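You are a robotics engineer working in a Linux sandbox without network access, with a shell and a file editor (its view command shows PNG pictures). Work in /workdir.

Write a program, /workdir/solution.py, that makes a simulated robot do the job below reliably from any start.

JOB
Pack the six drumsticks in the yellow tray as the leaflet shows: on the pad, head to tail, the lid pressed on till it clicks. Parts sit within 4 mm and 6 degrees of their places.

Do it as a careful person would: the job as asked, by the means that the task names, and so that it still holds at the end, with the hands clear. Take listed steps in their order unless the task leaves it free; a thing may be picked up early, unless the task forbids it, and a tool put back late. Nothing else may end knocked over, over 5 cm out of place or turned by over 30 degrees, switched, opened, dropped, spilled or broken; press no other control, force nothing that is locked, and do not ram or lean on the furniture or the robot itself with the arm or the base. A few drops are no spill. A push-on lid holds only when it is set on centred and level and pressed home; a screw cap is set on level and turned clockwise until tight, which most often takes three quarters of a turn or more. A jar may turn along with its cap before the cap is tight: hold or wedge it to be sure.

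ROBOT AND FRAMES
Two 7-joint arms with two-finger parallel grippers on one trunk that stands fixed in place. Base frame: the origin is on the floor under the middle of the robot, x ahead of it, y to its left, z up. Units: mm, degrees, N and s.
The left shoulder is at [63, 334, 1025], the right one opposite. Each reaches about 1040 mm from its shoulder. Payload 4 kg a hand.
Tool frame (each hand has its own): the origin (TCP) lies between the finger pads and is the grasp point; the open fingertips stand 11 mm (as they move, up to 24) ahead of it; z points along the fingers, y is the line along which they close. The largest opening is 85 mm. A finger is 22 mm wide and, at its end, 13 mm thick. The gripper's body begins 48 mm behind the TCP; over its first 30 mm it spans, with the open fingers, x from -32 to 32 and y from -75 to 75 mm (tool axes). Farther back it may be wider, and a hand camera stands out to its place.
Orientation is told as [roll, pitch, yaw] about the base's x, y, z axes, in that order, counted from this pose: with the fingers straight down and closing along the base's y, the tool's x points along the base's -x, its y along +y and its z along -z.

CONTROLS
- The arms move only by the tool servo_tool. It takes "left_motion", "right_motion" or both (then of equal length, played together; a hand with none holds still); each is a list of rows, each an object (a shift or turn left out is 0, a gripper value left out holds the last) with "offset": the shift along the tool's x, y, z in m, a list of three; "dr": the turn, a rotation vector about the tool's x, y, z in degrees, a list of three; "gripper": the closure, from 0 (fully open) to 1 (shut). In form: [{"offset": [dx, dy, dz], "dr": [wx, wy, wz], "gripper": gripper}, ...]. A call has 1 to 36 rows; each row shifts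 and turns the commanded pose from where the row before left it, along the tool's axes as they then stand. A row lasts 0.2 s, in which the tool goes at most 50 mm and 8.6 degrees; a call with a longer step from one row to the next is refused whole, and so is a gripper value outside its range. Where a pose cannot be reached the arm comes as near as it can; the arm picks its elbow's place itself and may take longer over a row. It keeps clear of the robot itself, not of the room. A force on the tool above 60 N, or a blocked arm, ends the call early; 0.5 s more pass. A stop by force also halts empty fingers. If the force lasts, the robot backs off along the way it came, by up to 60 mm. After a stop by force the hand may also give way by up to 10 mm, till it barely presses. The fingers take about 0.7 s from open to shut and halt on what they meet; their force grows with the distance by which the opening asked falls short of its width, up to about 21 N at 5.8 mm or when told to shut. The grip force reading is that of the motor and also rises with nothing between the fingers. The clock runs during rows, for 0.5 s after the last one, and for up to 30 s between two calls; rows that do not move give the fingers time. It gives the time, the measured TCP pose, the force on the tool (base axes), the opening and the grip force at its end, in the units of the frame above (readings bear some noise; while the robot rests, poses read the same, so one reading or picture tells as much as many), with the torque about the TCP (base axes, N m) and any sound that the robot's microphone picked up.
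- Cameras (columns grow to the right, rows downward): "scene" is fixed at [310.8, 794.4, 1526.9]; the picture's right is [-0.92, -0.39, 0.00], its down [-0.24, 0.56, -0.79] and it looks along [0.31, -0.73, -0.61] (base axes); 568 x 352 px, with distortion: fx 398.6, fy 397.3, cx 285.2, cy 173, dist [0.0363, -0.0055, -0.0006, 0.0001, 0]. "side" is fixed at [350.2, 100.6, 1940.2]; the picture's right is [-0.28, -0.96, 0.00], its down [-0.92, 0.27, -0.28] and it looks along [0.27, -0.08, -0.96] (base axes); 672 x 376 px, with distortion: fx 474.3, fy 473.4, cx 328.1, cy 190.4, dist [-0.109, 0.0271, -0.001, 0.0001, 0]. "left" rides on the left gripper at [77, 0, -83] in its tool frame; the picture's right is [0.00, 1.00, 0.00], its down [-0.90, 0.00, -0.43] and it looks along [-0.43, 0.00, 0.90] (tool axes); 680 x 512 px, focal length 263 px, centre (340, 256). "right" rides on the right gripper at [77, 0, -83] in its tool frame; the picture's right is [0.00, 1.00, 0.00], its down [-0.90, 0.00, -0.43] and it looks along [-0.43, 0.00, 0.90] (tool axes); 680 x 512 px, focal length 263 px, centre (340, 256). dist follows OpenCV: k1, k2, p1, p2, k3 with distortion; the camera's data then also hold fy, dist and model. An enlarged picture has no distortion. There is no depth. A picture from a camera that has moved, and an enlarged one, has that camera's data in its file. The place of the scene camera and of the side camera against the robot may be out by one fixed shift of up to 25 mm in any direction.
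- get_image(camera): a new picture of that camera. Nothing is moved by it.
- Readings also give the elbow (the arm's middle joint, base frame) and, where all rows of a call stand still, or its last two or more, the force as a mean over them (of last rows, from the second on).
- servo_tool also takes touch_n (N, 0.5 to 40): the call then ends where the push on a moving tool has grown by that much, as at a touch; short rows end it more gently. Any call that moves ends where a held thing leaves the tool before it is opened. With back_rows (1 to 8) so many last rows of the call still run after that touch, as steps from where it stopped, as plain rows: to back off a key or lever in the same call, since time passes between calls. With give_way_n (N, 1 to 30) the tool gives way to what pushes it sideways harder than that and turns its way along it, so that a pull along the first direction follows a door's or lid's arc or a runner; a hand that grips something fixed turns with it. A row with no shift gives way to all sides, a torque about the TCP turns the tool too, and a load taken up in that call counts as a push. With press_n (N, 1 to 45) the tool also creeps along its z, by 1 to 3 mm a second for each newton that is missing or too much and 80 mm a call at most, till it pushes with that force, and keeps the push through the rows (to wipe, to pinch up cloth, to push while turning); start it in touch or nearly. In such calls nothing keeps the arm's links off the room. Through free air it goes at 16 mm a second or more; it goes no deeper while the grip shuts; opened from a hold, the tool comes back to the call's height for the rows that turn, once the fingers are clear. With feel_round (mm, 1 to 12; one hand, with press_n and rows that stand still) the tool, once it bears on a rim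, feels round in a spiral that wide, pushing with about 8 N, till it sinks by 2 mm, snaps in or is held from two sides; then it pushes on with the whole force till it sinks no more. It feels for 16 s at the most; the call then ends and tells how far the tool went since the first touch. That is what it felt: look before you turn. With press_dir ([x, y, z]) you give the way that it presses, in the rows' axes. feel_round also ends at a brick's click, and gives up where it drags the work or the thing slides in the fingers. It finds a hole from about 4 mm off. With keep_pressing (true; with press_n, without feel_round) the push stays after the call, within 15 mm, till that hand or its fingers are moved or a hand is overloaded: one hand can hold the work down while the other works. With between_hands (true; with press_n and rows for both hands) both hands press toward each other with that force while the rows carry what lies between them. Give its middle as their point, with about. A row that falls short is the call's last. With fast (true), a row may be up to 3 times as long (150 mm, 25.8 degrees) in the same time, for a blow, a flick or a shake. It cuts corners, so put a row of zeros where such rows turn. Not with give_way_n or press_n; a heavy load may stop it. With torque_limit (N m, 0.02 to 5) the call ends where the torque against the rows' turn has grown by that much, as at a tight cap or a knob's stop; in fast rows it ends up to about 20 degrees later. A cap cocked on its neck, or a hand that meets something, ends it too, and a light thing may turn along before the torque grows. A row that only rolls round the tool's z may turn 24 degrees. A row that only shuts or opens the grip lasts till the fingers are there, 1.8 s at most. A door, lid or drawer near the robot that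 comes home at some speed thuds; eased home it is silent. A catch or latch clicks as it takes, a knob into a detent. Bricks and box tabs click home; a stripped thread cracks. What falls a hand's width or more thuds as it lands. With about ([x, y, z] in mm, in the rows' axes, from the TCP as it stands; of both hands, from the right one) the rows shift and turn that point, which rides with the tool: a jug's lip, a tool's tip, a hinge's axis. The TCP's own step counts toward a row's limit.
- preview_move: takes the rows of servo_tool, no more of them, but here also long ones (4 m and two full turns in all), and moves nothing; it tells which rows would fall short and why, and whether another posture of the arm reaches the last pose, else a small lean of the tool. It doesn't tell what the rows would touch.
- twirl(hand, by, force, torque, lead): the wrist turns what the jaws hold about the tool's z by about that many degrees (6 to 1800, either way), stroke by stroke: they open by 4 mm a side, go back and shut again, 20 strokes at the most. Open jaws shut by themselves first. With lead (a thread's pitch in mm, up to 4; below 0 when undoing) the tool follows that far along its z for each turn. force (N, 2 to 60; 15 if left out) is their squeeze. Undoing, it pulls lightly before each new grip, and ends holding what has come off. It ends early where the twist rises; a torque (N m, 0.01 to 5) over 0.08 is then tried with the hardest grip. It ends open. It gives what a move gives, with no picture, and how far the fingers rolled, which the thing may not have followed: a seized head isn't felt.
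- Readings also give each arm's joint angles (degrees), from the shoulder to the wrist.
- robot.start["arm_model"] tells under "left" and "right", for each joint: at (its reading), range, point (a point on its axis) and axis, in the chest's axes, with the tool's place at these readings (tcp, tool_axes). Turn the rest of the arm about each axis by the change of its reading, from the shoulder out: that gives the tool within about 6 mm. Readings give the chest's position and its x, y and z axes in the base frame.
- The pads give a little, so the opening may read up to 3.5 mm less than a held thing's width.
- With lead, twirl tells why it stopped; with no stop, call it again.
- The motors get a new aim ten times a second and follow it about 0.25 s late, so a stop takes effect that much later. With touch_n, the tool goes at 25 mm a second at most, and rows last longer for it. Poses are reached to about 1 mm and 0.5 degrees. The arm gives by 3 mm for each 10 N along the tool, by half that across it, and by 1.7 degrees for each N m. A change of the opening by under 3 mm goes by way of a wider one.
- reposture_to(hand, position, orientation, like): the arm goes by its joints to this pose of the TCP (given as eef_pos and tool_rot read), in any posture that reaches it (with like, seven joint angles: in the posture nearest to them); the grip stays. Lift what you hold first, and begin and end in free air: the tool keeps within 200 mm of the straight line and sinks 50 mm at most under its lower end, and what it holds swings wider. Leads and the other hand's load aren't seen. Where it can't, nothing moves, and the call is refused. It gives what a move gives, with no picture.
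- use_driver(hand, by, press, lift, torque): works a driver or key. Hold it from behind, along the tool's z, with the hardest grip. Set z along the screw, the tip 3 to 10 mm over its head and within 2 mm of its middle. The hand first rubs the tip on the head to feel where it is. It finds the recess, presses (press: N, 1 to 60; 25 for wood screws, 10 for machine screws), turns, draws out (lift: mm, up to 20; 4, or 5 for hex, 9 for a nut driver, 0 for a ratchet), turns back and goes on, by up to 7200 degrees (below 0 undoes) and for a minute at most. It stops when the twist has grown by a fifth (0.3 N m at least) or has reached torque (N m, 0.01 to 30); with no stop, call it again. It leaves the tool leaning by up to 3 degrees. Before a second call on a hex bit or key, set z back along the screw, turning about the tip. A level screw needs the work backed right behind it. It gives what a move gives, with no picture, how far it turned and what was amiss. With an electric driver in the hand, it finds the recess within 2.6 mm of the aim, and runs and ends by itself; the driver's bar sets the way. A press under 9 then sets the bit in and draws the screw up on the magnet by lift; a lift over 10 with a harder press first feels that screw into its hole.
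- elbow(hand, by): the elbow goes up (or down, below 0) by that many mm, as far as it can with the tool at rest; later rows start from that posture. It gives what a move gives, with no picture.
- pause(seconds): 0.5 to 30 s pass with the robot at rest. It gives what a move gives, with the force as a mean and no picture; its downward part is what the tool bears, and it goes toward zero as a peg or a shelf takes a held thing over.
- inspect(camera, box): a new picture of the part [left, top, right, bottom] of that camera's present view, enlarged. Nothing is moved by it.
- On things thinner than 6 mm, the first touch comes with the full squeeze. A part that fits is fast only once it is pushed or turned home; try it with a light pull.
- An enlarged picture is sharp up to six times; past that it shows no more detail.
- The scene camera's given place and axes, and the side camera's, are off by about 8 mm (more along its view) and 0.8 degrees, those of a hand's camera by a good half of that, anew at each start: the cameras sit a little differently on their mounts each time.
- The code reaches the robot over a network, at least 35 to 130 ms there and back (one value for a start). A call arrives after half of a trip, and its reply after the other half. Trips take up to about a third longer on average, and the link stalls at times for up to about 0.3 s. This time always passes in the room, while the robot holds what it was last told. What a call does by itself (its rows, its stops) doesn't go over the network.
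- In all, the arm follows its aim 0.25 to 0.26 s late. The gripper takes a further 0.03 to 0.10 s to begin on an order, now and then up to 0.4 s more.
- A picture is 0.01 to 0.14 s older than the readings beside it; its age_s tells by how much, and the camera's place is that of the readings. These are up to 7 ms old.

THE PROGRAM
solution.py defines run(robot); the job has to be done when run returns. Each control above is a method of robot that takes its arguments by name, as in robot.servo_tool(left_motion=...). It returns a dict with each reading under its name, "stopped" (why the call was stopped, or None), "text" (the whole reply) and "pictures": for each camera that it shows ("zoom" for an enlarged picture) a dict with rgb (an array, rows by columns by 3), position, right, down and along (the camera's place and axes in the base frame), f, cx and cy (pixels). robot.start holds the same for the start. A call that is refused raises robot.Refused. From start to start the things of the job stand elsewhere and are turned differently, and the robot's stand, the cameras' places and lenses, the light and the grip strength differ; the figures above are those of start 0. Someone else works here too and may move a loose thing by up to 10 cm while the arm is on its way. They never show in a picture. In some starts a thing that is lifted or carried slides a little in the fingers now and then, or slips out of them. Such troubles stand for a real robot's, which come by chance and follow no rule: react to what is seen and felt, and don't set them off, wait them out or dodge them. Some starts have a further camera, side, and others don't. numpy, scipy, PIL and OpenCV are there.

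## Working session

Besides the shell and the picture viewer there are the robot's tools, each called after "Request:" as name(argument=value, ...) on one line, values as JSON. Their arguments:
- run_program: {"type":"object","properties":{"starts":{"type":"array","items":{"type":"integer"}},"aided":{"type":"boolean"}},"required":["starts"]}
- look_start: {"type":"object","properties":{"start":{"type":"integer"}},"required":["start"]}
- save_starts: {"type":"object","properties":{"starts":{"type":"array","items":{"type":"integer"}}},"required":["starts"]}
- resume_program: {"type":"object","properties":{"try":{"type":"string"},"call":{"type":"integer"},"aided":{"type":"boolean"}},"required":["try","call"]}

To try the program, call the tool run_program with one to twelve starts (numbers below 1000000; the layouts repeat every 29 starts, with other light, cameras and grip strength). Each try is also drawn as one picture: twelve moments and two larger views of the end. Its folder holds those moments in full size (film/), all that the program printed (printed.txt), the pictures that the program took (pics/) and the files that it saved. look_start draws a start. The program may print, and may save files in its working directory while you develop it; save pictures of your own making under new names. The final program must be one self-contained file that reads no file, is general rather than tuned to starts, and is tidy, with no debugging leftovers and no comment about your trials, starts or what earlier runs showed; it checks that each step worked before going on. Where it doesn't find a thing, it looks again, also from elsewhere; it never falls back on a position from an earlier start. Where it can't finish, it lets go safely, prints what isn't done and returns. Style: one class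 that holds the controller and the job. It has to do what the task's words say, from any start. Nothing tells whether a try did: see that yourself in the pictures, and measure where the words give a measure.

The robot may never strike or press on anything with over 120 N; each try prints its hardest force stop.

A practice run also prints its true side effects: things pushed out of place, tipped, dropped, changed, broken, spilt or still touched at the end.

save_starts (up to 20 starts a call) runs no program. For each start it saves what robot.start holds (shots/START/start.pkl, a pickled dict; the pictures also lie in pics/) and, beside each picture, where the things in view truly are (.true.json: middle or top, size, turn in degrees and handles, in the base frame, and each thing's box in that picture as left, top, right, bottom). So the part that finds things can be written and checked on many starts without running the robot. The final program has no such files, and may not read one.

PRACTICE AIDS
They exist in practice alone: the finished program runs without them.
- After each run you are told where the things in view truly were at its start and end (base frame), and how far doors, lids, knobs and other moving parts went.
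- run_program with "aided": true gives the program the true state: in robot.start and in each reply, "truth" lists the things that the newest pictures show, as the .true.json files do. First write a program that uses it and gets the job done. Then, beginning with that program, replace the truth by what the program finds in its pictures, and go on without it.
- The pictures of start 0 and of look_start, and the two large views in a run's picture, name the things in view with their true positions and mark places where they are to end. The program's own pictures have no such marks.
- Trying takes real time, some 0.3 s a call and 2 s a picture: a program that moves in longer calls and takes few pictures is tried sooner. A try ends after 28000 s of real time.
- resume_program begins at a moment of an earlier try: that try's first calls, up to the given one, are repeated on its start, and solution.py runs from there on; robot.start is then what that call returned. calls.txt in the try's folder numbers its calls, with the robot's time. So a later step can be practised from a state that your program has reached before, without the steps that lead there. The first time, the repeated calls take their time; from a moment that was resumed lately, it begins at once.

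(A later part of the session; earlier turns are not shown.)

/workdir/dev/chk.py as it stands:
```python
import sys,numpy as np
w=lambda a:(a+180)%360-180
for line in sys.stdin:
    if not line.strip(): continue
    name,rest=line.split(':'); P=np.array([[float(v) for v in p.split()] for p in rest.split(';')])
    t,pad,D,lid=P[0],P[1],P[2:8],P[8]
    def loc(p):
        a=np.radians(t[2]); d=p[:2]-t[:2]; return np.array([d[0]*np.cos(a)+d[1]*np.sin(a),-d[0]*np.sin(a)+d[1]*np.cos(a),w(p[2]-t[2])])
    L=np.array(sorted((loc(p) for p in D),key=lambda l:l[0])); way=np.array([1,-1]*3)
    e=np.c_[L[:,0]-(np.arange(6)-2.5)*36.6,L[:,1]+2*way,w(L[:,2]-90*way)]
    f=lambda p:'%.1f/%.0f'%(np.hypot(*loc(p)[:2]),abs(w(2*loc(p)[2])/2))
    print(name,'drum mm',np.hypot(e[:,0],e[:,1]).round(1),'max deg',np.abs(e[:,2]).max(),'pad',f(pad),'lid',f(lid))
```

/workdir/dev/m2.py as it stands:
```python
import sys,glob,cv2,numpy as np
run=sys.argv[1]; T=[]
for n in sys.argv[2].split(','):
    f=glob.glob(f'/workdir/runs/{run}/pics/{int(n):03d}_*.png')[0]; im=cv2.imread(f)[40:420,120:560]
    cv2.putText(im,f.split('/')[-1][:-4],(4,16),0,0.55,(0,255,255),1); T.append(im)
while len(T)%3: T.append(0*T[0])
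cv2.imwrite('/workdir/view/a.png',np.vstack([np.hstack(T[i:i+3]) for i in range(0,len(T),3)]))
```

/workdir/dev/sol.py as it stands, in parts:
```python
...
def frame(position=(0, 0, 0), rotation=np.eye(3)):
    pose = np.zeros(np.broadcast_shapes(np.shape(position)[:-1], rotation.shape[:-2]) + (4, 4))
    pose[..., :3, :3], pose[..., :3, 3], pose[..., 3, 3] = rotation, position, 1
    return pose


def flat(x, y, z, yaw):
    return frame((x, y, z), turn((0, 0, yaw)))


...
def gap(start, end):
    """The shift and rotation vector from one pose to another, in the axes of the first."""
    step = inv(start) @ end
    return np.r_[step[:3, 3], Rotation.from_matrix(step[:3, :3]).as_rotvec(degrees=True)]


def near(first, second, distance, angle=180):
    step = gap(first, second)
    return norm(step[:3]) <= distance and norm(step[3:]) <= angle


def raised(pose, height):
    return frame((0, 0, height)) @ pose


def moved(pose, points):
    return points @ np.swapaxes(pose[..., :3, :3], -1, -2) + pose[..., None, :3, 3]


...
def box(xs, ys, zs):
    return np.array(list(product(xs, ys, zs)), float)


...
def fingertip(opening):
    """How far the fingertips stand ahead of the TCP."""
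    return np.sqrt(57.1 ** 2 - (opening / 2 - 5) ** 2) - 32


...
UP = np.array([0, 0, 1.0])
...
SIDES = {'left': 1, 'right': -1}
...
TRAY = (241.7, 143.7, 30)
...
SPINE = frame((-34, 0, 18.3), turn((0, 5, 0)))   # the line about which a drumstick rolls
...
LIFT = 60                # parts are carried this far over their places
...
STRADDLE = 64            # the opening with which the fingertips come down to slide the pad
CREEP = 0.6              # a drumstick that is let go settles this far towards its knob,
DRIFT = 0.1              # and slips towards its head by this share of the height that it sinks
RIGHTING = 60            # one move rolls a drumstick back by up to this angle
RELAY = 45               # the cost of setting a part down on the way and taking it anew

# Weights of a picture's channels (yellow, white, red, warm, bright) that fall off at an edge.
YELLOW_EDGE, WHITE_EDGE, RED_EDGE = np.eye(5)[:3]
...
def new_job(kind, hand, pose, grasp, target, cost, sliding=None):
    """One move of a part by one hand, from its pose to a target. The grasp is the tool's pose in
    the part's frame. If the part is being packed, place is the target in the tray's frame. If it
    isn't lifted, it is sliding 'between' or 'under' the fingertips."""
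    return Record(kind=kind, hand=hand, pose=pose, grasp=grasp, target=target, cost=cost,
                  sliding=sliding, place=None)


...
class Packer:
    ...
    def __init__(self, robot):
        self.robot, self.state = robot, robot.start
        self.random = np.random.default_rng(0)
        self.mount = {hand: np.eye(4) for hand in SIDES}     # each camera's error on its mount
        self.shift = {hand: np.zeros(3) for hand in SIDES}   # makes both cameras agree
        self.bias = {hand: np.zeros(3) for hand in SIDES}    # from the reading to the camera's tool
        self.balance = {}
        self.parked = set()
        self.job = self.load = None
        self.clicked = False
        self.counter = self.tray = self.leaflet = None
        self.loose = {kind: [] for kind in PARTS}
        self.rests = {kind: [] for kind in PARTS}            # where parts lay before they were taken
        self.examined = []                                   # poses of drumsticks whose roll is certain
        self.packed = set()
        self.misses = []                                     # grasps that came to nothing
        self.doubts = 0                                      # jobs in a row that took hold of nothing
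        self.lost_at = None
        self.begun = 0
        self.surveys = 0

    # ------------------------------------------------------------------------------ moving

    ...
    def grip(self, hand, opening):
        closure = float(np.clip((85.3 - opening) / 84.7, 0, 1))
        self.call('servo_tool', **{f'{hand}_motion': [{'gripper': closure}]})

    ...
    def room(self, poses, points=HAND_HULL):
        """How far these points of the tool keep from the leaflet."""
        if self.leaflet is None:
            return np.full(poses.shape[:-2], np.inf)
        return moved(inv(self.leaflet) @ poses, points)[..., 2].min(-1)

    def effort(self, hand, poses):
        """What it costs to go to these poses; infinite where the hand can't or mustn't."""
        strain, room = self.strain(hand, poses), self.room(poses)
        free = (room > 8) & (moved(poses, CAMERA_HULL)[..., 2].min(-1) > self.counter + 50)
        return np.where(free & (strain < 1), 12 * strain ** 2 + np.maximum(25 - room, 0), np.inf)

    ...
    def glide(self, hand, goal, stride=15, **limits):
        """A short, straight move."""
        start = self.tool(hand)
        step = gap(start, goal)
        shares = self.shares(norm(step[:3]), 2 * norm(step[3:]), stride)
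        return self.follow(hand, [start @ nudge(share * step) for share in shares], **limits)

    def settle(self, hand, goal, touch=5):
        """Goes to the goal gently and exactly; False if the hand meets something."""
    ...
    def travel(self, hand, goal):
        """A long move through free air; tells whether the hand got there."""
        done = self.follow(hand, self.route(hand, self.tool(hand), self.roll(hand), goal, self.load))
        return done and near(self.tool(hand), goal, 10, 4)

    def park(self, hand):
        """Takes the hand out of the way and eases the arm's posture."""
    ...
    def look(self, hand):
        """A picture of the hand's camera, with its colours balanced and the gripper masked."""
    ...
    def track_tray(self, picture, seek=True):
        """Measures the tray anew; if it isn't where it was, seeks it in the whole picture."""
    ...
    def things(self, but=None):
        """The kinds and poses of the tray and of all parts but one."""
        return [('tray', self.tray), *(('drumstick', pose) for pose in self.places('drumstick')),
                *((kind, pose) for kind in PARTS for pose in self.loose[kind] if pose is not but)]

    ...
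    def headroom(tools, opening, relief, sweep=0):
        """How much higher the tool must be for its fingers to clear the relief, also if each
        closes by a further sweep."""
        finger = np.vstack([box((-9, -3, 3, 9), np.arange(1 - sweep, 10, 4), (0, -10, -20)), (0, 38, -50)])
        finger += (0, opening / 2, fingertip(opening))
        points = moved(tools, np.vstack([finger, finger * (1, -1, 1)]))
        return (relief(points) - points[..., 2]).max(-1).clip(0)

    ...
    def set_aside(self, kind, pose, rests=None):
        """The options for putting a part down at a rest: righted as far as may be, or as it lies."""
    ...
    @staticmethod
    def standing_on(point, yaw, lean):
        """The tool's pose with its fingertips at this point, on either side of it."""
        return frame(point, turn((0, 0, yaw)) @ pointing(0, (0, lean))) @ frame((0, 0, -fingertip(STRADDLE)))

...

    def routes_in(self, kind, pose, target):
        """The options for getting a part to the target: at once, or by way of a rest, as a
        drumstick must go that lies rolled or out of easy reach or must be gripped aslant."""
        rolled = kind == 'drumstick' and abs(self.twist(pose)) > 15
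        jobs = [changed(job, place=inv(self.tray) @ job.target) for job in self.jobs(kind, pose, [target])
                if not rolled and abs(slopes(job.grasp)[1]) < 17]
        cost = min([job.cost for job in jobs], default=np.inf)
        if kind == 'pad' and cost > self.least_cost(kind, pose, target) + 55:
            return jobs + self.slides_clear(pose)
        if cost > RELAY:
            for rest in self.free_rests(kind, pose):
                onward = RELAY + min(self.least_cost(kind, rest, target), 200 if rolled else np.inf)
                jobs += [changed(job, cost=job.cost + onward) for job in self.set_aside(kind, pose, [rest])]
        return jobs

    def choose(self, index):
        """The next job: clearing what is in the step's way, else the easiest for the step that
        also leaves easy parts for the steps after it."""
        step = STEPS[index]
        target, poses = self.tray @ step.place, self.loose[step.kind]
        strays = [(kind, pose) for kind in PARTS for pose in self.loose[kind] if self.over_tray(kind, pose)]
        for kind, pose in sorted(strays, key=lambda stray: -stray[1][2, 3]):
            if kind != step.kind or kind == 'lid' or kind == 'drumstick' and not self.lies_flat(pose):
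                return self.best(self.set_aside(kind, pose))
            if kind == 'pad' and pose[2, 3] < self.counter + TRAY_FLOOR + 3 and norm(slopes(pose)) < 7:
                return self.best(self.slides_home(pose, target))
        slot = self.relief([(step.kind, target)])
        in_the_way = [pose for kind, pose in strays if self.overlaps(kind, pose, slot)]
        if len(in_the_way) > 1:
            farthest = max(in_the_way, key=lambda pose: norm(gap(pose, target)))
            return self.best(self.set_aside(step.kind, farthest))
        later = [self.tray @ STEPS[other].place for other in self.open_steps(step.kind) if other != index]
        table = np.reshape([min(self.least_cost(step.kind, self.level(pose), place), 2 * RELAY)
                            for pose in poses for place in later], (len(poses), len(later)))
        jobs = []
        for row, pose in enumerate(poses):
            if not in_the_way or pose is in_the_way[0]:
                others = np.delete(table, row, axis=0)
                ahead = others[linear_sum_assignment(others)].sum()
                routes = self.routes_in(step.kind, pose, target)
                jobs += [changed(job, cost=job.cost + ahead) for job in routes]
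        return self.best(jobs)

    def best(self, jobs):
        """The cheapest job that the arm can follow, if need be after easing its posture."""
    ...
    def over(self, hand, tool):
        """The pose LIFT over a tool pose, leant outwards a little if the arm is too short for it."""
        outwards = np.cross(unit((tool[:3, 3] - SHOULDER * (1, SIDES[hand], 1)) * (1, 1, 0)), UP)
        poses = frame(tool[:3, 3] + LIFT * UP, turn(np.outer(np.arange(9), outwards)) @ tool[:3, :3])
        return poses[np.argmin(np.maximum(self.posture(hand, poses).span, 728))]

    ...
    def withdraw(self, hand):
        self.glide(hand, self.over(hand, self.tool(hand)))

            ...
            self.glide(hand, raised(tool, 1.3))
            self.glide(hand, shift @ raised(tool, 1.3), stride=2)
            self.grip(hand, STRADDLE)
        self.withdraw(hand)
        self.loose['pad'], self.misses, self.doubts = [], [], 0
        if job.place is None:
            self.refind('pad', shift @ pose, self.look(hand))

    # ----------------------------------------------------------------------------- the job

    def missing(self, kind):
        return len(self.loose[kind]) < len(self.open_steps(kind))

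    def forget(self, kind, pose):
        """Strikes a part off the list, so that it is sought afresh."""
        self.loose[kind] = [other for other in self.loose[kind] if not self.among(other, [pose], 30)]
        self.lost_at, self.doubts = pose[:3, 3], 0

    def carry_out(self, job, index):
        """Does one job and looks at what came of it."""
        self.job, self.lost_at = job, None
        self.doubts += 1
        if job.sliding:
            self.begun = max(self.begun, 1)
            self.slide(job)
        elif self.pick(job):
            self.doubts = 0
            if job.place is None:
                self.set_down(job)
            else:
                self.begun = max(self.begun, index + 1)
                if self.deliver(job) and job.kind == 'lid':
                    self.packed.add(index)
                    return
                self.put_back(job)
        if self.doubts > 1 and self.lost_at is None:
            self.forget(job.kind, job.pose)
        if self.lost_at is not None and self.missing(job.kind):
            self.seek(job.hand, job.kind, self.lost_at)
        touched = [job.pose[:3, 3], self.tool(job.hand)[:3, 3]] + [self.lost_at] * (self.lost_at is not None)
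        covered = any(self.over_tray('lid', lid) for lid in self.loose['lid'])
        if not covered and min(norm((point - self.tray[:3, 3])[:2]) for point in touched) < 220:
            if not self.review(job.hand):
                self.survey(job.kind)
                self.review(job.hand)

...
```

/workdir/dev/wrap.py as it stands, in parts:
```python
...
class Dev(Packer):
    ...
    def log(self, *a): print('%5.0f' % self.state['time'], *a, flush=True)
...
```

Request:
run_program(starts=[1057,1058,1059,1060,1061,1062,1063,1064])

```text
start 1057: the program ran to its end; ended at 419 s after 306 calls; force stops 0; side effects: none; picture: runs/042_start1057/film.png
truly, at the start (base frame, mm): yellow meat tray middle [675.0, -9.0, 855.0], turned 28.0 degrees; white soaker pad middle [609.0, 348.0, 859.0], turned -91.0 degrees; chicken drumstick middle [626.0, -207.0, 862.0], turned 7.0 degrees; chicken drumstick middle [624.0, -295.0, 862.0], turned -12.0 degrees; chicken drumstick middle [628.0, -382.0, 862.0], turned 176.0 degrees; chicken drumstick middle [760.0, -209.0, 862.0], turned -174.0 degrees; chicken drumstick middle [758.0, -297.0, 862.0], turned 9.0 degrees; chicken drumstick middle [759.0, -384.0, 862.0], turned -6.0 degrees; clear pack lid middle [744.0, 346.0, 867.0], turned -91.0 degrees; steel chicken tray middle [692.0, -295.0, 846.0], turned -90.0 degrees; blue parts tray middle [694.0, 347.0, 849.0], turned -91.0 degrees
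truly, at the end (base frame, mm): yellow meat tray middle [679.0, -8.0, 855.0], turned 28.0 degrees; white soaker pad middle [679.0, -8.0, 845.0], turned 28.0 degrees; chicken drumstick middle [757.0, 38.0, 865.0], turned -61.0 degrees; chicken drumstick middle [630.0, -32.0, 865.0], turned -62.0 degrees; chicken drumstick middle [599.0, -52.0, 865.0], turned 118.0 degrees; chicken drumstick middle [729.0, 17.0, 865.0], turned 118.0 degrees; chicken drumstick middle [665.0, -20.0, 865.0], turned 118.0 degrees; chicken drumstick middle [694.0, 2.0, 865.0], turned -62.0 degrees; clear pack lid middle [679.0, -8.0, 887.0], turned -152.0 degrees; blue parts tray middle [694.0, 347.0, 849.0], turned -91.0 degrees; steel chicken tray middle [692.0, -295.0, 846.0], turned -90.0 degrees
Part 6, a drumstick, is not in its place yet.
Six drumsticks are packed on the pad and the lid has clicked.

start 1058: the program ran to its end; ended at 440 s after 316 calls; force stops 0; side effects: none; picture: runs/042_start1058/film.png
truly, at the start (base frame, mm): yellow meat tray middle [638.0, 6.0, 855.0], turned -171.0 degrees; white soaker pad middle [557.0, 275.0, 859.0], turned -90.0 degrees; chicken drumstick middle [576.0, -257.0, 862.0], turned 7.0 degrees; chicken drumstick middle [574.0, -345.0, 862.0], turned -12.0 degrees; chicken drumstick middle [578.0, -432.0, 862.0], turned 176.0 degrees; chicken drumstick middle [710.0, -259.0, 862.0], turned -174.0 degrees; chicken drumstick middle [708.0, -347.0, 862.0], turned 9.0 degrees; chicken drumstick middle [709.0, -434.0, 862.0], turned -6.0 degrees; clear pack lid middle [692.0, 275.0, 867.0], turned -90.0 degrees; steel chicken tray middle [642.0, -345.0, 846.0], turned -90.0 degrees
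truly, at the end (base frame, mm): yellow meat tray middle [640.0, 6.0, 855.0], turned -171.0 degrees; white soaker pad middle [640.0, 7.0, 845.0], turned -171.0 degrees; chicken drumstick middle [730.0, 23.0, 865.0], turned -81.0 degrees; chicken drumstick middle [695.0, 15.0, 865.0], turned 98.0 degrees; chicken drumstick middle [622.0, 2.0, 865.0], turned 99.0 degrees; chicken drumstick middle [658.0, 11.0, 865.0], turned -81.0 degrees; chicken drumstick middle [552.0, -10.0, 865.0], turned 100.0 degrees; chicken drumstick middle [586.0, 1.0, 865.0], turned -81.0 degrees; clear pack lid middle [640.0, 6.0, 887.0], turned 9.0 degrees; steel chicken tray middle [642.0, -345.0, 846.0], turned -90.0 degrees; blue parts tray middle [642.0, 275.0, 849.0], turned -90.0 degrees
Part 6, a drumstick, is not in its place yet.
Six drumsticks are packed on the pad and the lid has clicked.

start 1059: the program ran to its end; ended at 375 s after 261 calls; force stops 0; side effects: none; picture: runs/042_start1059/film.png
truly, at the start (base frame, mm): yellow meat tray middle [633.0, 12.0, 855.0], turned -128.0 degrees; white soaker pad middle [557.0, 325.0, 859.0], turned -90.0 degrees; chicken drumstick middle [576.0, -207.0, 862.0], turned 7.0 degrees; chicken drumstick middle [574.0, -295.0, 862.0], turned -12.0 degrees; chicken drumstick middle [578.0, -382.0, 862.0], turned 176.0 degrees; chicken drumstick middle [699.0, -480.0, 858.0], turned -173.0 degrees; chicken drumstick middle [708.0, -297.0, 862.0], turned 9.0 degrees; chicken drumstick middle [709.0, -384.0, 862.0], turned -6.0 degrees; clear pack lid middle [692.0, 325.0, 867.0], turned -90.0 degrees; blue parts tray middle [642.0, 325.0, 849.0], turned -90.0 degrees
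truly, at the end (base frame, mm): yellow meat tray middle [633.0, 12.0, 855.0], turned -128.0 degrees; white soaker pad middle [633.0, 12.0, 845.0], turned -128.0 degrees; chicken drumstick middle [691.0, 86.0, 865.0], turned -38.0 degrees; chicken drumstick middle [642.0, 28.0, 865.0], turned -38.0 degrees; chicken drumstick middle [576.0, -60.0, 865.0], turned 141.0 degrees; chicken drumstick middle [668.0, 54.0, 865.0], turned 141.0 degrees; chicken drumstick middle [624.0, -3.0, 865.0], turned 142.0 degrees; chicken drumstick middle [598.0, -29.0, 865.0], turned -39.0 degrees; clear pack lid middle [633.0, 12.0, 887.0], turned 52.0 degrees; blue parts tray middle [642.0, 325.0, 849.0], turned -90.0 degrees; steel chicken tray middle [642.0, -295.0, 846.0], turned -90.0 degrees
Six drumsticks are packed on the pad and the lid has clicked.

start 1060: the program ran to its end; ended at 398 s after 275 calls; force stops 0; side effects: none; picture: runs/042_start1060/film.png
truly, at the start (base frame, mm): yellow meat tray middle [641.0, 58.0, 855.0], turned -74.0 degrees; white soaker pad middle [607.0, 375.0, 859.0], turned -90.0 degrees; chicken drumstick middle [626.0, -157.0, 862.0], turned 7.0 degrees; chicken drumstick middle [624.0, -245.0, 862.0], turned -12.0 degrees; chicken drumstick middle [760.0, -415.0, 858.0], turned -2.0 degrees; chicken drumstick middle [760.0, -159.0, 862.0], turned -174.0 degrees; chicken drumstick middle [758.0, -247.0, 862.0], turned 9.0 degrees; chicken drumstick middle [759.0, -334.0, 862.0], turned -6.0 degrees; clear pack lid middle [742.0, 375.0, 867.0], turned -90.0 degrees; steel chicken tray middle [692.0, -245.0, 846.0], turned -90.0 degrees
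truly, at the end (base frame, mm): yellow meat tray middle [642.0, 55.0, 855.0], turned -74.0 degrees; white soaker pad middle [642.0, 55.0, 845.0], turned -74.0 degrees; chicken drumstick middle [650.0, 38.0, 865.0], turned -164.0 degrees; chicken drumstick middle [669.0, -31.0, 865.0], turned -164.0 degrees; chicken drumstick middle [615.0, 145.0, 865.0], turned 16.0 degrees; chicken drumstick middle [628.0, 107.0, 865.0], turned -164.0 degrees; chicken drumstick middle [635.0, 72.0, 865.0], turned 16.0 degrees; chicken drumstick middle [656.0, 1.0, 865.0], turned 16.0 degrees; clear pack lid middle [642.0, 55.0, 887.0], turned 106.0 degrees; blue parts tray middle [692.0, 375.0, 849.0], turned -90.0 degrees; steel chicken tray middle [692.0, -245.0, 846.0], turned -90.0 degrees
truly, parts that move: bucket handle turns from 93 (shut) to -93 (open) degrees: 93 at the start, 93 to 93 on the way, 93 at the end
Six drumsticks are packed on the pad and the lid has clicked.

start 1061: the program ran to its end; ended at 474 s after 309 calls; force stops 0; side effects: none; picture: runs/042_start1061/film.png
truly, at the start (base frame, mm): yellow meat tray middle [569.0, 5.0, 855.0], turned -87.0 degrees; white soaker pad middle [554.0, 356.0, 859.0], turned -86.0 degrees; chicken drumstick middle [576.0, -207.0, 862.0], turned 7.0 degrees; chicken drumstick middle [574.0, -295.0, 862.0], turned -12.0 degrees; chicken drumstick middle [578.0, -382.0, 862.0], turned 176.0 degrees; chicken drumstick middle [708.0, -80.0, 858.0], turned 85.0 degrees; chicken drumstick middle [708.0, -297.0, 862.0], turned 9.0 degrees; chicken drumstick middle [605.0, -510.0, 858.0], turned -165.0 degrees; clear pack lid middle [689.0, 366.0, 867.0], turned -86.0 degrees; steel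 chicken tray middle [642.0, -295.0, 846.0], turned -90.0 degrees; blue parts tray middle [639.0, 362.0, 849.0], turned -86.0 degrees
truly, at the end (base frame, mm): yellow meat tray middle [570.0, 4.0, 855.0], turned -87.0 degrees; white soaker pad middle [571.0, 4.0, 845.0], turned -87.0 degrees; chicken drumstick middle [571.0, -52.0, 865.0], turned 3.0 degrees; chicken drumstick middle [567.0, 22.0, 865.0], turned 3.0 degrees; chicken drumstick middle [578.0, -87.0, 865.0], turned -176.0 degrees; chicken drumstick middle [665.0, -31.0, 858.0], turned 98.0 degrees; chicken drumstick middle [571.0, 61.0, 865.0], turned -176.0 degrees; chicken drumstick middle [573.0, -14.0, 865.0], turned -177.0 degrees; clear pack lid middle [689.0, 366.0, 867.0], turned -86.0 degrees; blue parts tray middle [639.0, 362.0, 849.0], turned -86.0 degrees; steel chicken tray middle [642.0, -295.0, 846.0], turned -90.0 degrees
A drumstick has slipped out of the fingers.
Part 4, a drumstick, is not in its place yet.
A drumstick has slipped out of the fingers.
Not finished: a drumstick is missing or out of reach. Still to do: drumstick, lid.

start 1062: the program ran to its end; ended at 466 s after 318 calls; force stops 0; side effects: none; picture: runs/042_start1062/film.png
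truly, at the start (base frame, mm): yellow meat tray middle [641.0, 125.0, 855.0], turned -117.0 degrees; white soaker pad middle [565.0, 457.0, 859.0], turned -83.0 degrees; chicken drumstick middle [576.0, -107.0, 862.0], turned 7.0 degrees; chicken drumstick middle [574.0, -195.0, 862.0], turned -12.0 degrees; chicken drumstick middle [578.0, -282.0, 862.0], turned 176.0 degrees; chicken drumstick middle [710.0, -109.0, 862.0], turned -174.0 degrees; chicken drumstick middle [708.0, -197.0, 862.0], turned 9.0 degrees; chicken drumstick middle [709.0, -284.0, 862.0], turned -6.0 degrees; clear pack lid middle [699.0, 474.0, 867.0], turned -83.0 degrees; steel chicken tray middle [642.0, -195.0, 846.0], turned -90.0 degrees; blue parts tray middle [649.0, 468.0, 849.0], turned -83.0 degrees
truly, at the end (base frame, mm): yellow meat tray middle [642.0, 126.0, 855.0], turned -117.0 degrees; white soaker pad middle [642.0, 126.0, 845.0], turned -117.0 degrees; chicken drumstick middle [667.0, 173.0, 865.0], turned 152.0 degrees; chicken drumstick middle [681.0, 206.0, 865.0], turned -26.0 degrees; chicken drumstick middle [601.0, 44.0, 865.0], turned 153.0 degrees; chicken drumstick middle [635.0, 109.0, 865.0], turned 153.0 degrees; chicken drumstick middle [614.0, 78.0, 865.0], turned -27.0 degrees; chicken drumstick middle [646.0, 141.0, 865.0], turned -26.0 degrees; clear pack lid middle [642.0, 126.0, 887.0], turned 63.0 degrees; blue parts tray middle [649.0, 468.0, 849.0], turned -83.0 degrees; steel chicken tray middle [642.0, -195.0, 846.0], turned -90.0 degrees
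A drumstick has slipped out of the fingers.
Part 4, a drumstick, is not in its place yet.
A drumstick has slipped out of the fingers.
Part 7, a drumstick, is not in its place yet.
Six drumsticks are packed on the pad and the lid has clicked.

start 1063: the program ran to its end; ended at 391 s after 261 calls; force stops 0; side effects: none; picture: runs/042_start1063/film.png
truly, at the start (base frame, mm): yellow meat tray middle [632.0, 32.0, 855.0], turned 2.0 degrees; white soaker pad middle [557.0, 325.0, 859.0], turned -90.0 degrees; chicken drumstick middle [530.0, -110.0, 858.0], turned 176.0 degrees; chicken drumstick middle [545.0, -226.0, 862.0], turned -110.0 degrees; chicken drumstick middle [604.0, -517.0, 858.0], turned -19.0 degrees; chicken drumstick middle [710.0, -209.0, 862.0], turned -174.0 degrees; chicken drumstick middle [708.0, -297.0, 862.0], turned 9.0 degrees; chicken drumstick middle [709.0, -384.0, 862.0], turned -6.0 degrees; clear pack lid middle [692.0, 325.0, 867.0], turned -90.0 degrees; steel chicken tray middle [642.0, -295.0, 846.0], turned -90.0 degrees; blue parts tray middle [642.0, 325.0, 849.0], turned -90.0 degrees
truly, at the end (base frame, mm): yellow meat tray middle [632.0, 32.0, 855.0], turned 2.0 degrees; white soaker pad middle [631.0, 31.0, 845.0], turned -178.0 degrees; chicken drumstick middle [722.0, 35.0, 865.0], turned -88.0 degrees; chicken drumstick middle [615.0, 29.0, 865.0], turned 92.0 degrees; chicken drumstick middle [686.0, 31.0, 865.0], turned 92.0 degrees; chicken drumstick middle [651.0, 32.0, 865.0], turned -88.0 degrees; chicken drumstick middle [541.0, 25.0, 865.0], turned 92.0 degrees; chicken drumstick middle [577.0, 33.0, 865.0], turned -88.0 degrees; clear pack lid middle [632.0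, 32.0, 887.0], turned -178.0 degrees; blue parts tray middle [642.0, 325.0, 849.0], turned -90.0 degrees; steel chicken tray middle [642.0, -295.0, 846.0], turned -90.0 degrees
Six drumsticks are packed on the pad and the lid has clicked.

start 1064: the program ran to its end; ended at 519 s after 362 calls; force stops 0; side effects: none; picture: runs/042_start1064/film.png
truly, at the start (base frame, mm): yellow meat tray middle [681.0, 9.0, 855.0], turned 24.0 degrees; white soaker pad middle [607.0, 325.0, 859.0], turned -90.0 degrees; chicken drumstick middle [626.0, -207.0, 862.0], turned 7.0 degrees; chicken drumstick middle [610.0, -333.0, 862.0], turned -144.0 degrees; chicken drumstick middle [716.0, -491.0, 858.0], turned -8.0 degrees; chicken drumstick middle [760.0, -209.0, 862.0], turned -174.0 degrees; chicken drumstick middle [758.0, -297.0, 862.0], turned 9.0 degrees; chicken drumstick middle [759.0, -384.0, 862.0], turned -6.0 degrees; clear pack lid middle [742.0, 325.0, 867.0], turned -90.0 degrees; blue parts tray middle [692.0, 325.0, 849.0], turned -90.0 degrees
truly, at the end (base frame, mm): yellow meat tray middle [681.0, 7.0, 855.0], turned 24.0 degrees; white soaker pad middle [681.0, 7.0, 845.0], turned 24.0 degrees; chicken drumstick middle [765.0, 43.0, 865.0], turned -66.0 degrees; chicken drumstick middle [598.0, -30.0, 865.0], turned 114.0 degrees; chicken drumstick middle [630.0, -13.0, 865.0], turned -66.0 degrees; chicken drumstick middle [696.0, 15.0, 865.0], turned -67.0 degrees; chicken drumstick middle [732.0, 27.0, 865.0], turned 114.0 degrees; chicken drumstick middle [663.0, -4.0, 865.0], turned 114.0 degrees; clear pack lid middle [681.0, 7.0, 887.0], turned 24.0 degrees; blue parts tray middle [692.0, 325.0, 849.0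], turned -90.0 degrees; steel chicken tray middle [692.0, -295.0, 846.0], turned -90.0 degrees
Part 6, a drumstick, is not in its place yet.
Part 7, a drumstick, is not in its place yet.
Six drumsticks are packed on the pad and the lid has clicked.
```

```bash
cd /workdir/dev && cp ../solution.py final_040.py && python chk.py <<'E' | sed 's/drum mm//'
1048: 572 -18 -91;573 -18 -91;569 -72 -1;571 0 -1;573 -36 179;572 -108 179;577 37 178;572 74 -1;572 -18 89
1049: 577 7 99;578 6 -81;571 23 10;580 -11 -170;592 -82 -170;569 61 -171;559 97 9;583 -49 10;577 7 99
1050: 590 130 168;591 129 -12;643 119 79;609 126 -102;572 134 78;537 142 -102;680 111 -102;500 146 78;590 130 168
1051: 596 95 -2;596 96 -1;688 96 -92;541 97 -92;506 96 88;614 94 -92;578 93 88;652 90 88;596 95 178
1052: 654 2 1;654 2 -179;671 5 -88;709 2 92;564 -3 92;743 5 -89;636 -2 91;600 3 -89;654 2 -179
1053: 631 13 19;632 14 -161;646 21 -71;683 30 109;716 46 -71;579 -3 -72;545 -20 109;615 5 108;631 13 19
1054: 615 46 -149;614 46 -149;693 94 -59;567 19 -59;538 -2 121;630 56 -59;600 34 121;663 72 121;615 46 31
1055: 622 31 1;623 31 -179;714 34 -89;678 31 91;567 31 -89;641 33 -89;604 28 91;533 26 93;622 31 1
1056: 607 62 -172;607 61 -172;698 75 -82;662 69 98;516 49 97;626 64 -83;589 56 98;553 58 -82;607 62 -172
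1057: 679 -8 28;679 -8 28;757 38 -61;630 -32 -62;599 -52 118;729 17 118;665 -20 118;694 2 -62;679 -8 -152
1058: 640 6 -171;640 7 -171;730 23 -81;695 15 98;622 2 99;658 11 -81;552 -10 100;586 1 -81;640 6 9
1059: 633 12 -128;633 12 -128;691 86 -38;642 28 -38;576 -60 141;668 54 141;624 -3 142;598 -29 -39;633 12 52
1060: 642 55 -74;642 55 -74;650 38 -164;669 -31 -164;615 145 16;628 107 -164;635 72 16;656 1 16;642 55 106
1062: 642 126 -117;642 126 -117;667 173 152;681 206 -26;601 44 153;635 109 153;614 78 -27;646 141 -26;642 126 63
1063: 632 32 2;631 31 -178;722 35 -88;615 29 92;686 31 92;651 32 -88;541 25 92;577 33 -88;632 32 -178
1064: 681 7 24;681 7 24;765 43 -66;598 -30 114;630 -13 -66;696 15 -67;732 27 114;663 -4 114;681 7 24
E
cd ..; L=$(ls runs/042_start1061/pics/*.png | sed 's/.*\///; s/_.*//' | tail -14 | sed -n '1p;2p;14p' | tr '\n' ',' | sed 's/,$//'); python dev/m2.py 042_start1061 $L; tail -60 runs/042_start1061/calls.txt | grep -c preview
```

```text
1048  [0.6 2.  0.8 0.8 0.9 1.6] max deg 1.0 pad 1.0/0 lid 0.0/0
1049  [1.7 1.6 1.9 2.1 1.5 1.7] max deg 1.0 pad 1.4/0 lid 0.0/0
1050  [1.9 2.4 2.3 2.2 1.4 1.1] max deg 1.0 pad 1.4/0 lid 0.0/0
1051  [1.5 1.9 0.7 2.4 1.6 2.2] max deg 0.0 pad 1.0/1 lid 0.0/0
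1052  [2.  0.9 1.7 1.4 1.  2.5] max deg 1.0 pad 0.0/0 lid 0.0/0
1053  [1.3 0.6 0.7 1.7 1.2 1.6] max deg 1.0 pad 1.4/0 lid 0.0/0
1054  [1.  0.6 1.2 0.9 0.4 0.9] max deg 0.0 pad 1.0/0 lid 0.0/0
1055  [2.8 1.  0.7 0.8 1.5 0.8] max deg 2.0 pad 1.0/0 lid 0.0/0
1056  [1.8 1.4 2.8 1.5 1.8 1.8] max deg 1.0 pad 1.0/0 lid 0.0/0
1057  [0.7 0.4 2.  0.4 1.2 2.2] max deg 1.0 pad 0.0/0 lid 0.0/0
1058  [0.7 2.4 0.3 0.9 1.7 2.1] max deg 1.0 pad 1.0/0 lid 0.0/0
1059  [3.3 0.4 0.8 0.9 1.1 2.6] max deg 1.0 pad 0.0/0 lid 0.0/0
1060  [2.6 1.5 0.1 1.  1.  1.4] max deg 0.0 pad 0.0/0 lid 0.0/0
1062  [2.6 2.  3.4 0.5 1.3 1.3] max deg 1.0 pad 0.0/0 lid 0.0/0
1063  [1.8 0.9 1.3 2.8 1.3 2.6] max deg 0.0 pad 1.4/0 lid 0.0/0
1064  [2.1 0.5 2.7 1.6 0.5 3.3] max deg 1.0 pad 0.0/0 lid 0.0/0
0
```

View /workdir/view/a.png

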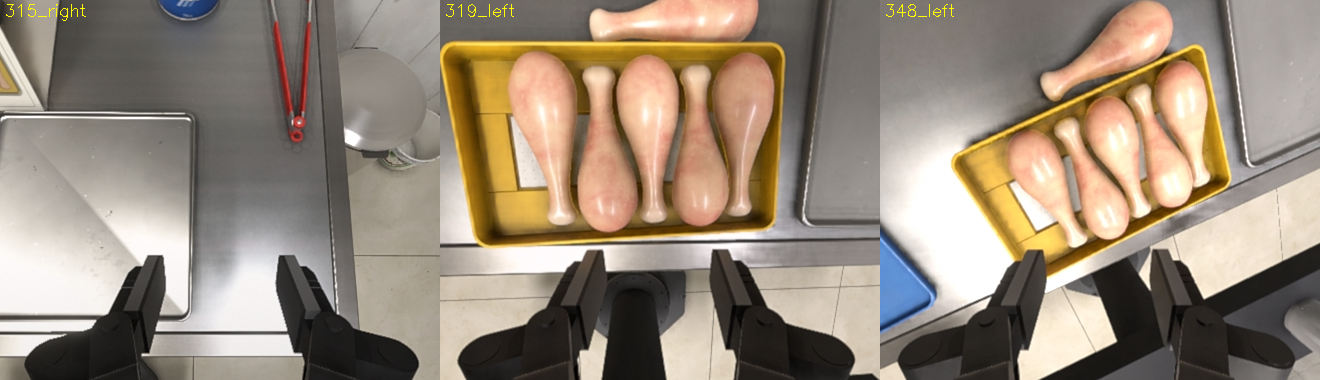

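```bash
cd /workdir/dev && python - <<'E'
s=open('sol.py').read()
def rep(a,b):
    global s
    assert s.count(a)==1,(s.count(a),a)
    s=s.replace(a,b)
rep("""CREEP = 0.6 ""","""FORK = 12                # the opening with which they come down over a wall to draw the tray
CREEP = 0.6 """)
rep("""taking it anew
""","""taking it anew
DRAW = 150               # the cost of drawing the tray away from a drumstick
""")
rep("""    isn't lifted, it is sliding 'between' or 'under' the fingertips.\"\"\"""",
"""    isn't lifted, it is sliding 'between' or 'under' the fingertips. If the 'tray' is sliding
    away from the part instead, pose, grasp and target are those of the tray.\"\"\"""")
rep("""        self.surveys = 0
""","""        self.surveys = 0
        self.drawn = np.zeros(3)                             # how far the tray has been drawn in all
""")
rep("""    def standing_on(point, yaw, lean):""","""    def standing_on(point, yaw, lean, opening=STRADDLE):""")
rep("""@ frame((0, 0, -fingertip(STRADDLE)))""","""@ frame((0, 0, -fingertip(opening)))""")
rep("""    def routes_in(self, kind, pose, target):
""",'''    def draws(self, kind, pose):
        """The options for drawing the tray away from a drumstick whose head lies against it on
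        the outside, where it leaves a finger no room."""
        head = (inv(self.tray) @ pose @ SPINE)[:2, 3]
        outside = np.abs(head) - np.divide(TRAY[:2], 2)
        axis = np.argmax(outside)
        across, along = np.eye(3)[[axis, 1 - axis]]
        target = self.tray @ frame(np.sign(head[axis]) * max(outside[axis] - 49, -28) * across)
        total = self.drawn + (target - self.tray)[:3, 3]
        if kind != 'drumstick' or not 0 < outside[axis] < 40 or norm(total) > 42:
            return []
        relief, jobs = self.relief(self.things()[1:]), []
        for side, station, yaw, lean in product((1, -1), range(-42, 43, 6), (0, 180), (-15, 0, 15)):
            point = side * (TRAY[axis] / 2 - 2) * across + station * along + (TRAY[2] - 7) * UP
            grasp = self.standing_on(point, yaw + 90 * (1 - axis), lean, FORK)
            tools = np.array([self.tray, raised(self.tray, LIFT), target]) @ grasp
            cost = DRAW + abs(station) + abs(lean) + 20 * self.headroom(tools[0], FORK, relief)
            jobs += [new_job(kind, hand, self.tray, grasp, target, cost + self.effort(hand, tools).max(),
                             sliding='tray') for hand in SIDES]
        return jobs

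    def routes_in(self, kind, pose, target):
''')
rep("""for job in self.set_aside(kind, pose, [rest])]
        return jobs
""","""for job in self.set_aside(kind, pose, [rest])]
            jobs += self.draws(kind, pose)
        return jobs
""")
rep("""                return self.best(self.set_aside(kind, pose))
""","""                return self.best(self.set_aside(kind, pose) + self.draws(kind, pose))
""")
rep("""    # ----------------------------------------------------------------------------- the job
""",'''    def draw(self, job):
        """Sets the fingertips down on either side of the tray's wall and draws the tray along."""
        hand = job.hand
        self.grip(hand, FORK)
        if not self.travel(hand, self.over(hand, job.pose @ job.grasp)):
            self.park(hand)
        elif self.track_tray(self.look(hand)) and near(self.tray, job.pose, 8, 5):
            tool = self.tray @ job.grasp
            if self.glide(hand, raised(tool, 20), touch_n=4) and self.settle(hand, tool, touch=3):
                self.glide(hand, job.target @ job.grasp, stride=2, touch_n=12)
                shift = (self.tool(hand) - tool)[:3, 3] * (1, 1, 0)
                self.tray, self.drawn, self.doubts = frame(shift) @ self.tray, self.drawn + shift, 0
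            self.withdraw(hand)
        self.grip(hand, STRADDLE)

    # ----------------------------------------------------------------------------- the job
''')
rep("""        if job.sliding:
            self.begun = max(self.begun, 1)
""","""        if job.sliding == 'tray':
            self.draw(job)
        elif job.sliding:
            self.begun = max(self.begun, 1)
""")
open('sol.py','w').write(s)
E
cat > wall.py <<'E'


# ===== test: the last drumstick is dropped against the tray's outer wall =====
Base = Dev
class Dev(Base):
    done = False
    def choose(self, index):
        if index == 6 and not self.done and len(self.loose['drumstick']) == 1:
            pose = self.loose['drumstick'][0]; opts = []
            for axis, side, way in self.dice.permutation(list(product((0, 1, 1, 1), (1, -1), (0, 180)))):
                o = self.dice.uniform(-40, 40) if axis else self.dice.uniform(-10, 10)
                t = self.tray @ (flat(o, side * 95, 0, way) if axis else flat(side * 144, o, 0, 90 + way))
                p = moved(t, box((-62, 62), (-23, 23), (0,)))
                if p[:, 0].min() < 500 or self.room(frame(p), np.zeros((1, 3))).min() < 30: continue
                ys = [q[1, 3] for q in self.rests['drumstick']]
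                if any(norm((t - q)[:2, 3]) < 120 for q in self.rests['drumstick']) or norm((t - self.loose['lid'][0])[:2, 3]) < 230: continue
                j = self.jobs('drumstick', pose, [t])
                if j and (j := self.best(j)):
                    self.done = True; self.log('== step WALLED', axis, side, way, t[:3, 3].round()); return j
            self.done = True; self.log('no wall place')
        return super().choose(index)
    def draw(self, job):
        self.log('  DRAW grasp', job.grasp[:3, 3], 'by', gap(job.pose, job.target)[:2]); super().draw(job); self.log('  DRAWN', self.drawn)
E
awk 'length>110{print FILENAME": "FNR": "length}' sol.py; python -c "import sol" && cat sol.py wrap.py wall.py > ../solution.py
```

```text
(no output)
```

Request:
run_program(starts=[1032,1019,1020,1013], aided=true)

```text
start 1032: the program ran to its end; ended at 446 s after 317 calls; force stops 0; side effects: none; picture: runs/043_start1032/film.png
truly, at the start (base frame, mm): yellow meat tray middle [569.0, 5.0, 855.0], turned -87.0 degrees; white soaker pad middle [554.0, 356.0, 859.0], turned -86.0 degrees; chicken drumstick middle [576.0, -207.0, 862.0], turned 7.0 degrees; chicken drumstick middle [574.0, -295.0, 862.0], turned -12.0 degrees; chicken drumstick middle [578.0, -382.0, 862.0], turned 176.0 degrees; chicken drumstick middle [708.0, -80.0, 858.0], turned 85.0 degrees; chicken drumstick middle [708.0, -297.0, 862.0], turned 9.0 degrees; chicken drumstick middle [605.0, -510.0, 858.0], turned -165.0 degrees; clear pack lid middle [689.0, 366.0, 867.0], turned -86.0 degrees; steel chicken tray middle [642.0, -295.0, 846.0], turned -90.0 degrees; blue parts tray middle [639.0, 362.0, 849.0], turned -86.0 degrees
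truly, at the end (base frame, mm): yellow meat tray middle [570.0, 0.0, 855.0], turned -87.0 degrees; white soaker pad middle [570.0, 0.0, 845.0], turned -88.0 degrees; chicken drumstick middle [567.0, 17.0, 865.0], turned 2.0 degrees; chicken drumstick middle [565.0, 91.0, 865.0], turned 3.0 degrees; chicken drumstick middle [576.0, -92.0, 865.0], turned -178.0 degrees; chicken drumstick middle [571.0, 55.0, 865.0], turned -177.0 degrees; chicken drumstick middle [570.0, -55.0, 865.0], turned 2.0 degrees; chicken drumstick middle [573.0, -19.0, 865.0], turned -178.0 degrees; clear pack lid middle [570.0, 0.0, 887.0], turned 93.0 degrees; blue parts tray middle [639.0, 362.0, 849.0], turned -86.0 degrees; steel chicken tray middle [642.0, -295.0, 846.0], turned -90.0 degrees
truly, parts that move: bucket handle turns from 93 (shut) to -93 (open) degrees: 93 at the start, 93 to 93 on the way, 93 at the end
== step 11 ASIDE 1 EXAMINE 2 | Six drumsticks are packed on the pad and the lid has clicked. real 425

start 1019: the program ran to its end; ended at 1217 s after 814 calls; force stops 0; side effects: none; picture: runs/043_start1019/film.png
truly, at the start (base frame, mm): yellow meat tray middle [573.0, -17.0, 855.0], turned -91.0 degrees; white soaker pad middle [553.0, 313.0, 859.0], turned -88.0 degrees; chicken drumstick middle [576.0, -207.0, 862.0], turned 7.0 degrees; chicken drumstick middle [574.0, -295.0, 862.0], turned -12.0 degrees; chicken drumstick middle [578.0, -382.0, 862.0], turned 176.0 degrees; chicken drumstick middle [710.0, -209.0, 862.0], turned -174.0 degrees; chicken drumstick middle [708.0, -297.0, 862.0], turned 9.0 degrees; chicken drumstick middle [709.0, -384.0, 862.0], turned -6.0 degrees; clear pack lid middle [687.0, 317.0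, 867.0], turned -88.0 degrees; steel chicken tray middle [642.0, -295.0, 846.0], turned -90.0 degrees; blue parts tray middle [637.0, 316.0, 849.0], turned -88.0 degrees
truly, at the end (base frame, mm): yellow meat tray middle [551.0, -17.0, 855.0], turned -91.0 degrees; white soaker pad middle [550.0, -19.0, 845.0], turned -91.0 degrees; chicken drumstick middle [549.0, -73.0, 865.0], turned 1.0 degrees; chicken drumstick middle [555.0, 38.0, 865.0], turned 179.0 degrees; chicken drumstick middle [551.0, -35.0, 865.0], turned 179.0 degrees; chicken drumstick middle [550.0, -107.0, 865.0], turned 179.0 degrees; chicken drumstick middle [551.0, 74.0, 865.0], turned -2.0 degrees; chicken drumstick middle [549.0, 3.0, 865.0], turned -2.0 degrees; clear pack lid middle [551.0, -17.0, 887.0], turned 89.0 degrees; blue parts tray middle [637.0, 316.0, 849.0], turned -88.0 degrees; steel chicken tray middle [642.0, -295.0, 846.0], turned -90.0 degrees
== step 54 SLIDE 42 EXAMINE 1 | Six drumsticks are packed on the pad and the lid has clicked. real 1195

start 1020: the program ran to its end; ended at 1084 s after 739 calls; force stops 0; side effects: none; picture: runs/043_start1020/film.png
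truly, at the start (base frame, mm): yellow meat tray middle [576.0, 8.0, 855.0], turned 99.0 degrees; white soaker pad middle [557.0, 325.0, 859.0], turned -90.0 degrees; chicken drumstick middle [576.0, -207.0, 862.0], turned 7.0 degrees; chicken drumstick middle [574.0, -295.0, 862.0], turned -12.0 degrees; chicken drumstick middle [578.0, -382.0, 862.0], turned 176.0 degrees; chicken drumstick middle [710.0, -209.0, 862.0], turned -174.0 degrees; chicken drumstick middle [708.0, -297.0, 862.0], turned 9.0 degrees; chicken drumstick middle [709.0, -384.0, 862.0], turned -6.0 degrees; clear pack lid middle [692.0, 325.0, 867.0], turned -90.0 degrees; blue parts tray middle [642.0, 325.0, 849.0], turned -90.0 degrees; steel chicken tray middle [642.0, -295.0, 846.0], turned -90.0 degrees
truly, at the end (base frame, mm): yellow meat tray middle [553.0, 3.0, 855.0], turned 99.0 degrees; white soaker pad middle [552.0, 3.0, 845.0], turned -81.0 degrees; chicken drumstick middle [547.0, 57.0, 865.0], turned -171.0 degrees; chicken drumstick middle [546.0, 22.0, 865.0], turned 9.0 degrees; chicken drumstick middle [570.0, -86.0, 865.0], turned -170.0 degrees; chicken drumstick middle [556.0, -14.0, 865.0], turned -171.0 degrees; chicken drumstick middle [559.0, -51.0, 865.0], turned 10.0 degrees; chicken drumstick middle [537.0, 93.0, 865.0], turned 9.0 degrees; clear pack lid middle [553.0, 3.0, 887.0], turned 99.0 degrees; blue parts tray middle [642.0, 325.0, 849.0], turned -90.0 degrees; steel chicken tray middle [642.0, -295.0, 846.0], turned -90.0 degrees
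== step 46 SLIDE 34 EXAMINE 1 | Six drumsticks are packed on the pad and the lid has clicked. real 1073

start 1013: the program ran to its end; ended at 475 s after 326 calls; force stops 0; side effects: none; picture: runs/043_start1013/film.png
truly, at the start (base frame, mm): yellow meat tray middle [608.0, 53.0, 855.0], turned -4.0 degrees; white soaker pad middle [552.0, 344.0, 859.0], turned -91.0 degrees; chicken drumstick middle [576.0, -207.0, 862.0], turned 7.0 degrees; chicken drumstick middle [574.0, -295.0, 862.0], turned -12.0 degrees; chicken drumstick middle [591.0, -512.0, 858.0], turned -144.0 degrees; chicken drumstick middle [710.0, -209.0, 862.0], turned -174.0 degrees; chicken drumstick middle [708.0, -297.0, 862.0], turned 9.0 degrees; chicken drumstick middle [709.0, -384.0, 862.0], turned -6.0 degrees; clear pack lid middle [687.0, 342.0, 867.0], turned -91.0 degrees; steel chicken tray middle [642.0, -295.0, 846.0], turned -90.0 degrees
truly, at the end (base frame, mm): yellow meat tray middle [614.0, 54.0, 855.0], turned -4.0 degrees; white soaker pad middle [614.0, 54.0, 845.0], turned 176.0 degrees; chicken drumstick middle [705.0, 49.0, 865.0], turned -94.0 degrees; chicken drumstick middle [667.0, 47.0, 865.0], turned 85.0 degrees; chicken drumstick middle [560.0, 59.0, 865.0], turned -94.0 degrees; chicken drumstick middle [633.0, 52.0, 865.0], turned -95.0 degrees; chicken drumstick middle [596.0, 52.0, 865.0], turned 85.0 degrees; chicken drumstick middle [522.0, 56.0, 865.0], turned 86.0 degrees; clear pack lid middle [614.0, 54.0, 887.0], turned -4.0 degrees; blue parts tray middle [637.0, 343.0, 849.0], turned -91.0 degrees; steel chicken tray middle [642.0, -295.0, 846.0], turned -90.0 degrees
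== step 10 ASIDE 1 EXAMINE 2 | Six drumsticks are packed on the pad and the lid has clicked. real 445
```

```bash
cd /workdir && cp dev/final_040.py solution.py; grep -A200 WALLED runs/043_start1019/log.txt | grep -v -e truly -e review -e "refind" -e check_load | grep -A9 -m1 "SLIDE" | cut -c1-200; echo; for r in 1019 1020; do grep -e DRAW runs/043_start$r/log.txt | cut -c1-60 | sed -n '1,2p;$p' | tr '\n' ';'; echo; done; grep -c STOP runs/043_start1019/log.txt
```

```text
  311 == step 6 drumstick left at [573. -17. 840.] slopes [0. 0.] flip 0 lean [ 0. -0.] cost 298 SLIDE tray [547. -17. 840.]
  311   DRAW grasp [-18.   69.8  48.1] by [-0.  26.3]
  315     #62 track_tray tray sup 0.97 view 0.80 moved [ 0.6 -0.  -0.2  0.  -0.  -0. ] true-err [ 0.4  0.5 -0.6  0.  -0.  -0.2] tilt 0
  321   STOP stopped in row 1 (left hand): the force on the tool changed by as much as w [0.6 1.  1.6] [-0.1, 0.7, 2.2]
  324   DRAWN [0. 0. 0.]
  327     #63 track_tray tray sup 0.97 view 0.96 moved [-0.2  0.1 -0.1  0.  -0.   0. ] true-err [ 0.1  0.6 -0.5  0.  -0.  -0.2] tilt 0
  330     #64 track_tray tray sup 0.97 view 1.00 moved [ 0.3 -0.1 -0.1 -0.   0.  -0.1] true-err [ 0.4  0.6 -0.5 -0.   0.  -0.3] tilt 0
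Part 3, a drumstick, is not in its place yet.
  330 == step 2 drumstick left at [577. -31. 848.] slopes [-0.  0.] flip 0 lean [-0.  0.] cost 21 
  343   pick True w 41.6 35.0

  311   DRAW grasp [-18.   69.8  48.1] by [-0.  26.3];  324   DRAWN [0. 0. 0.]; 1094   DRAWN [-26.6  -1.1   0. ];
  364   DRAW grasp [-12.   69.8  48.1] by [ 0.  25.9];  376   DRAWN [0. 0. 0.];  963   DRAWN [-26.4  -3.6   0. ];
45
```

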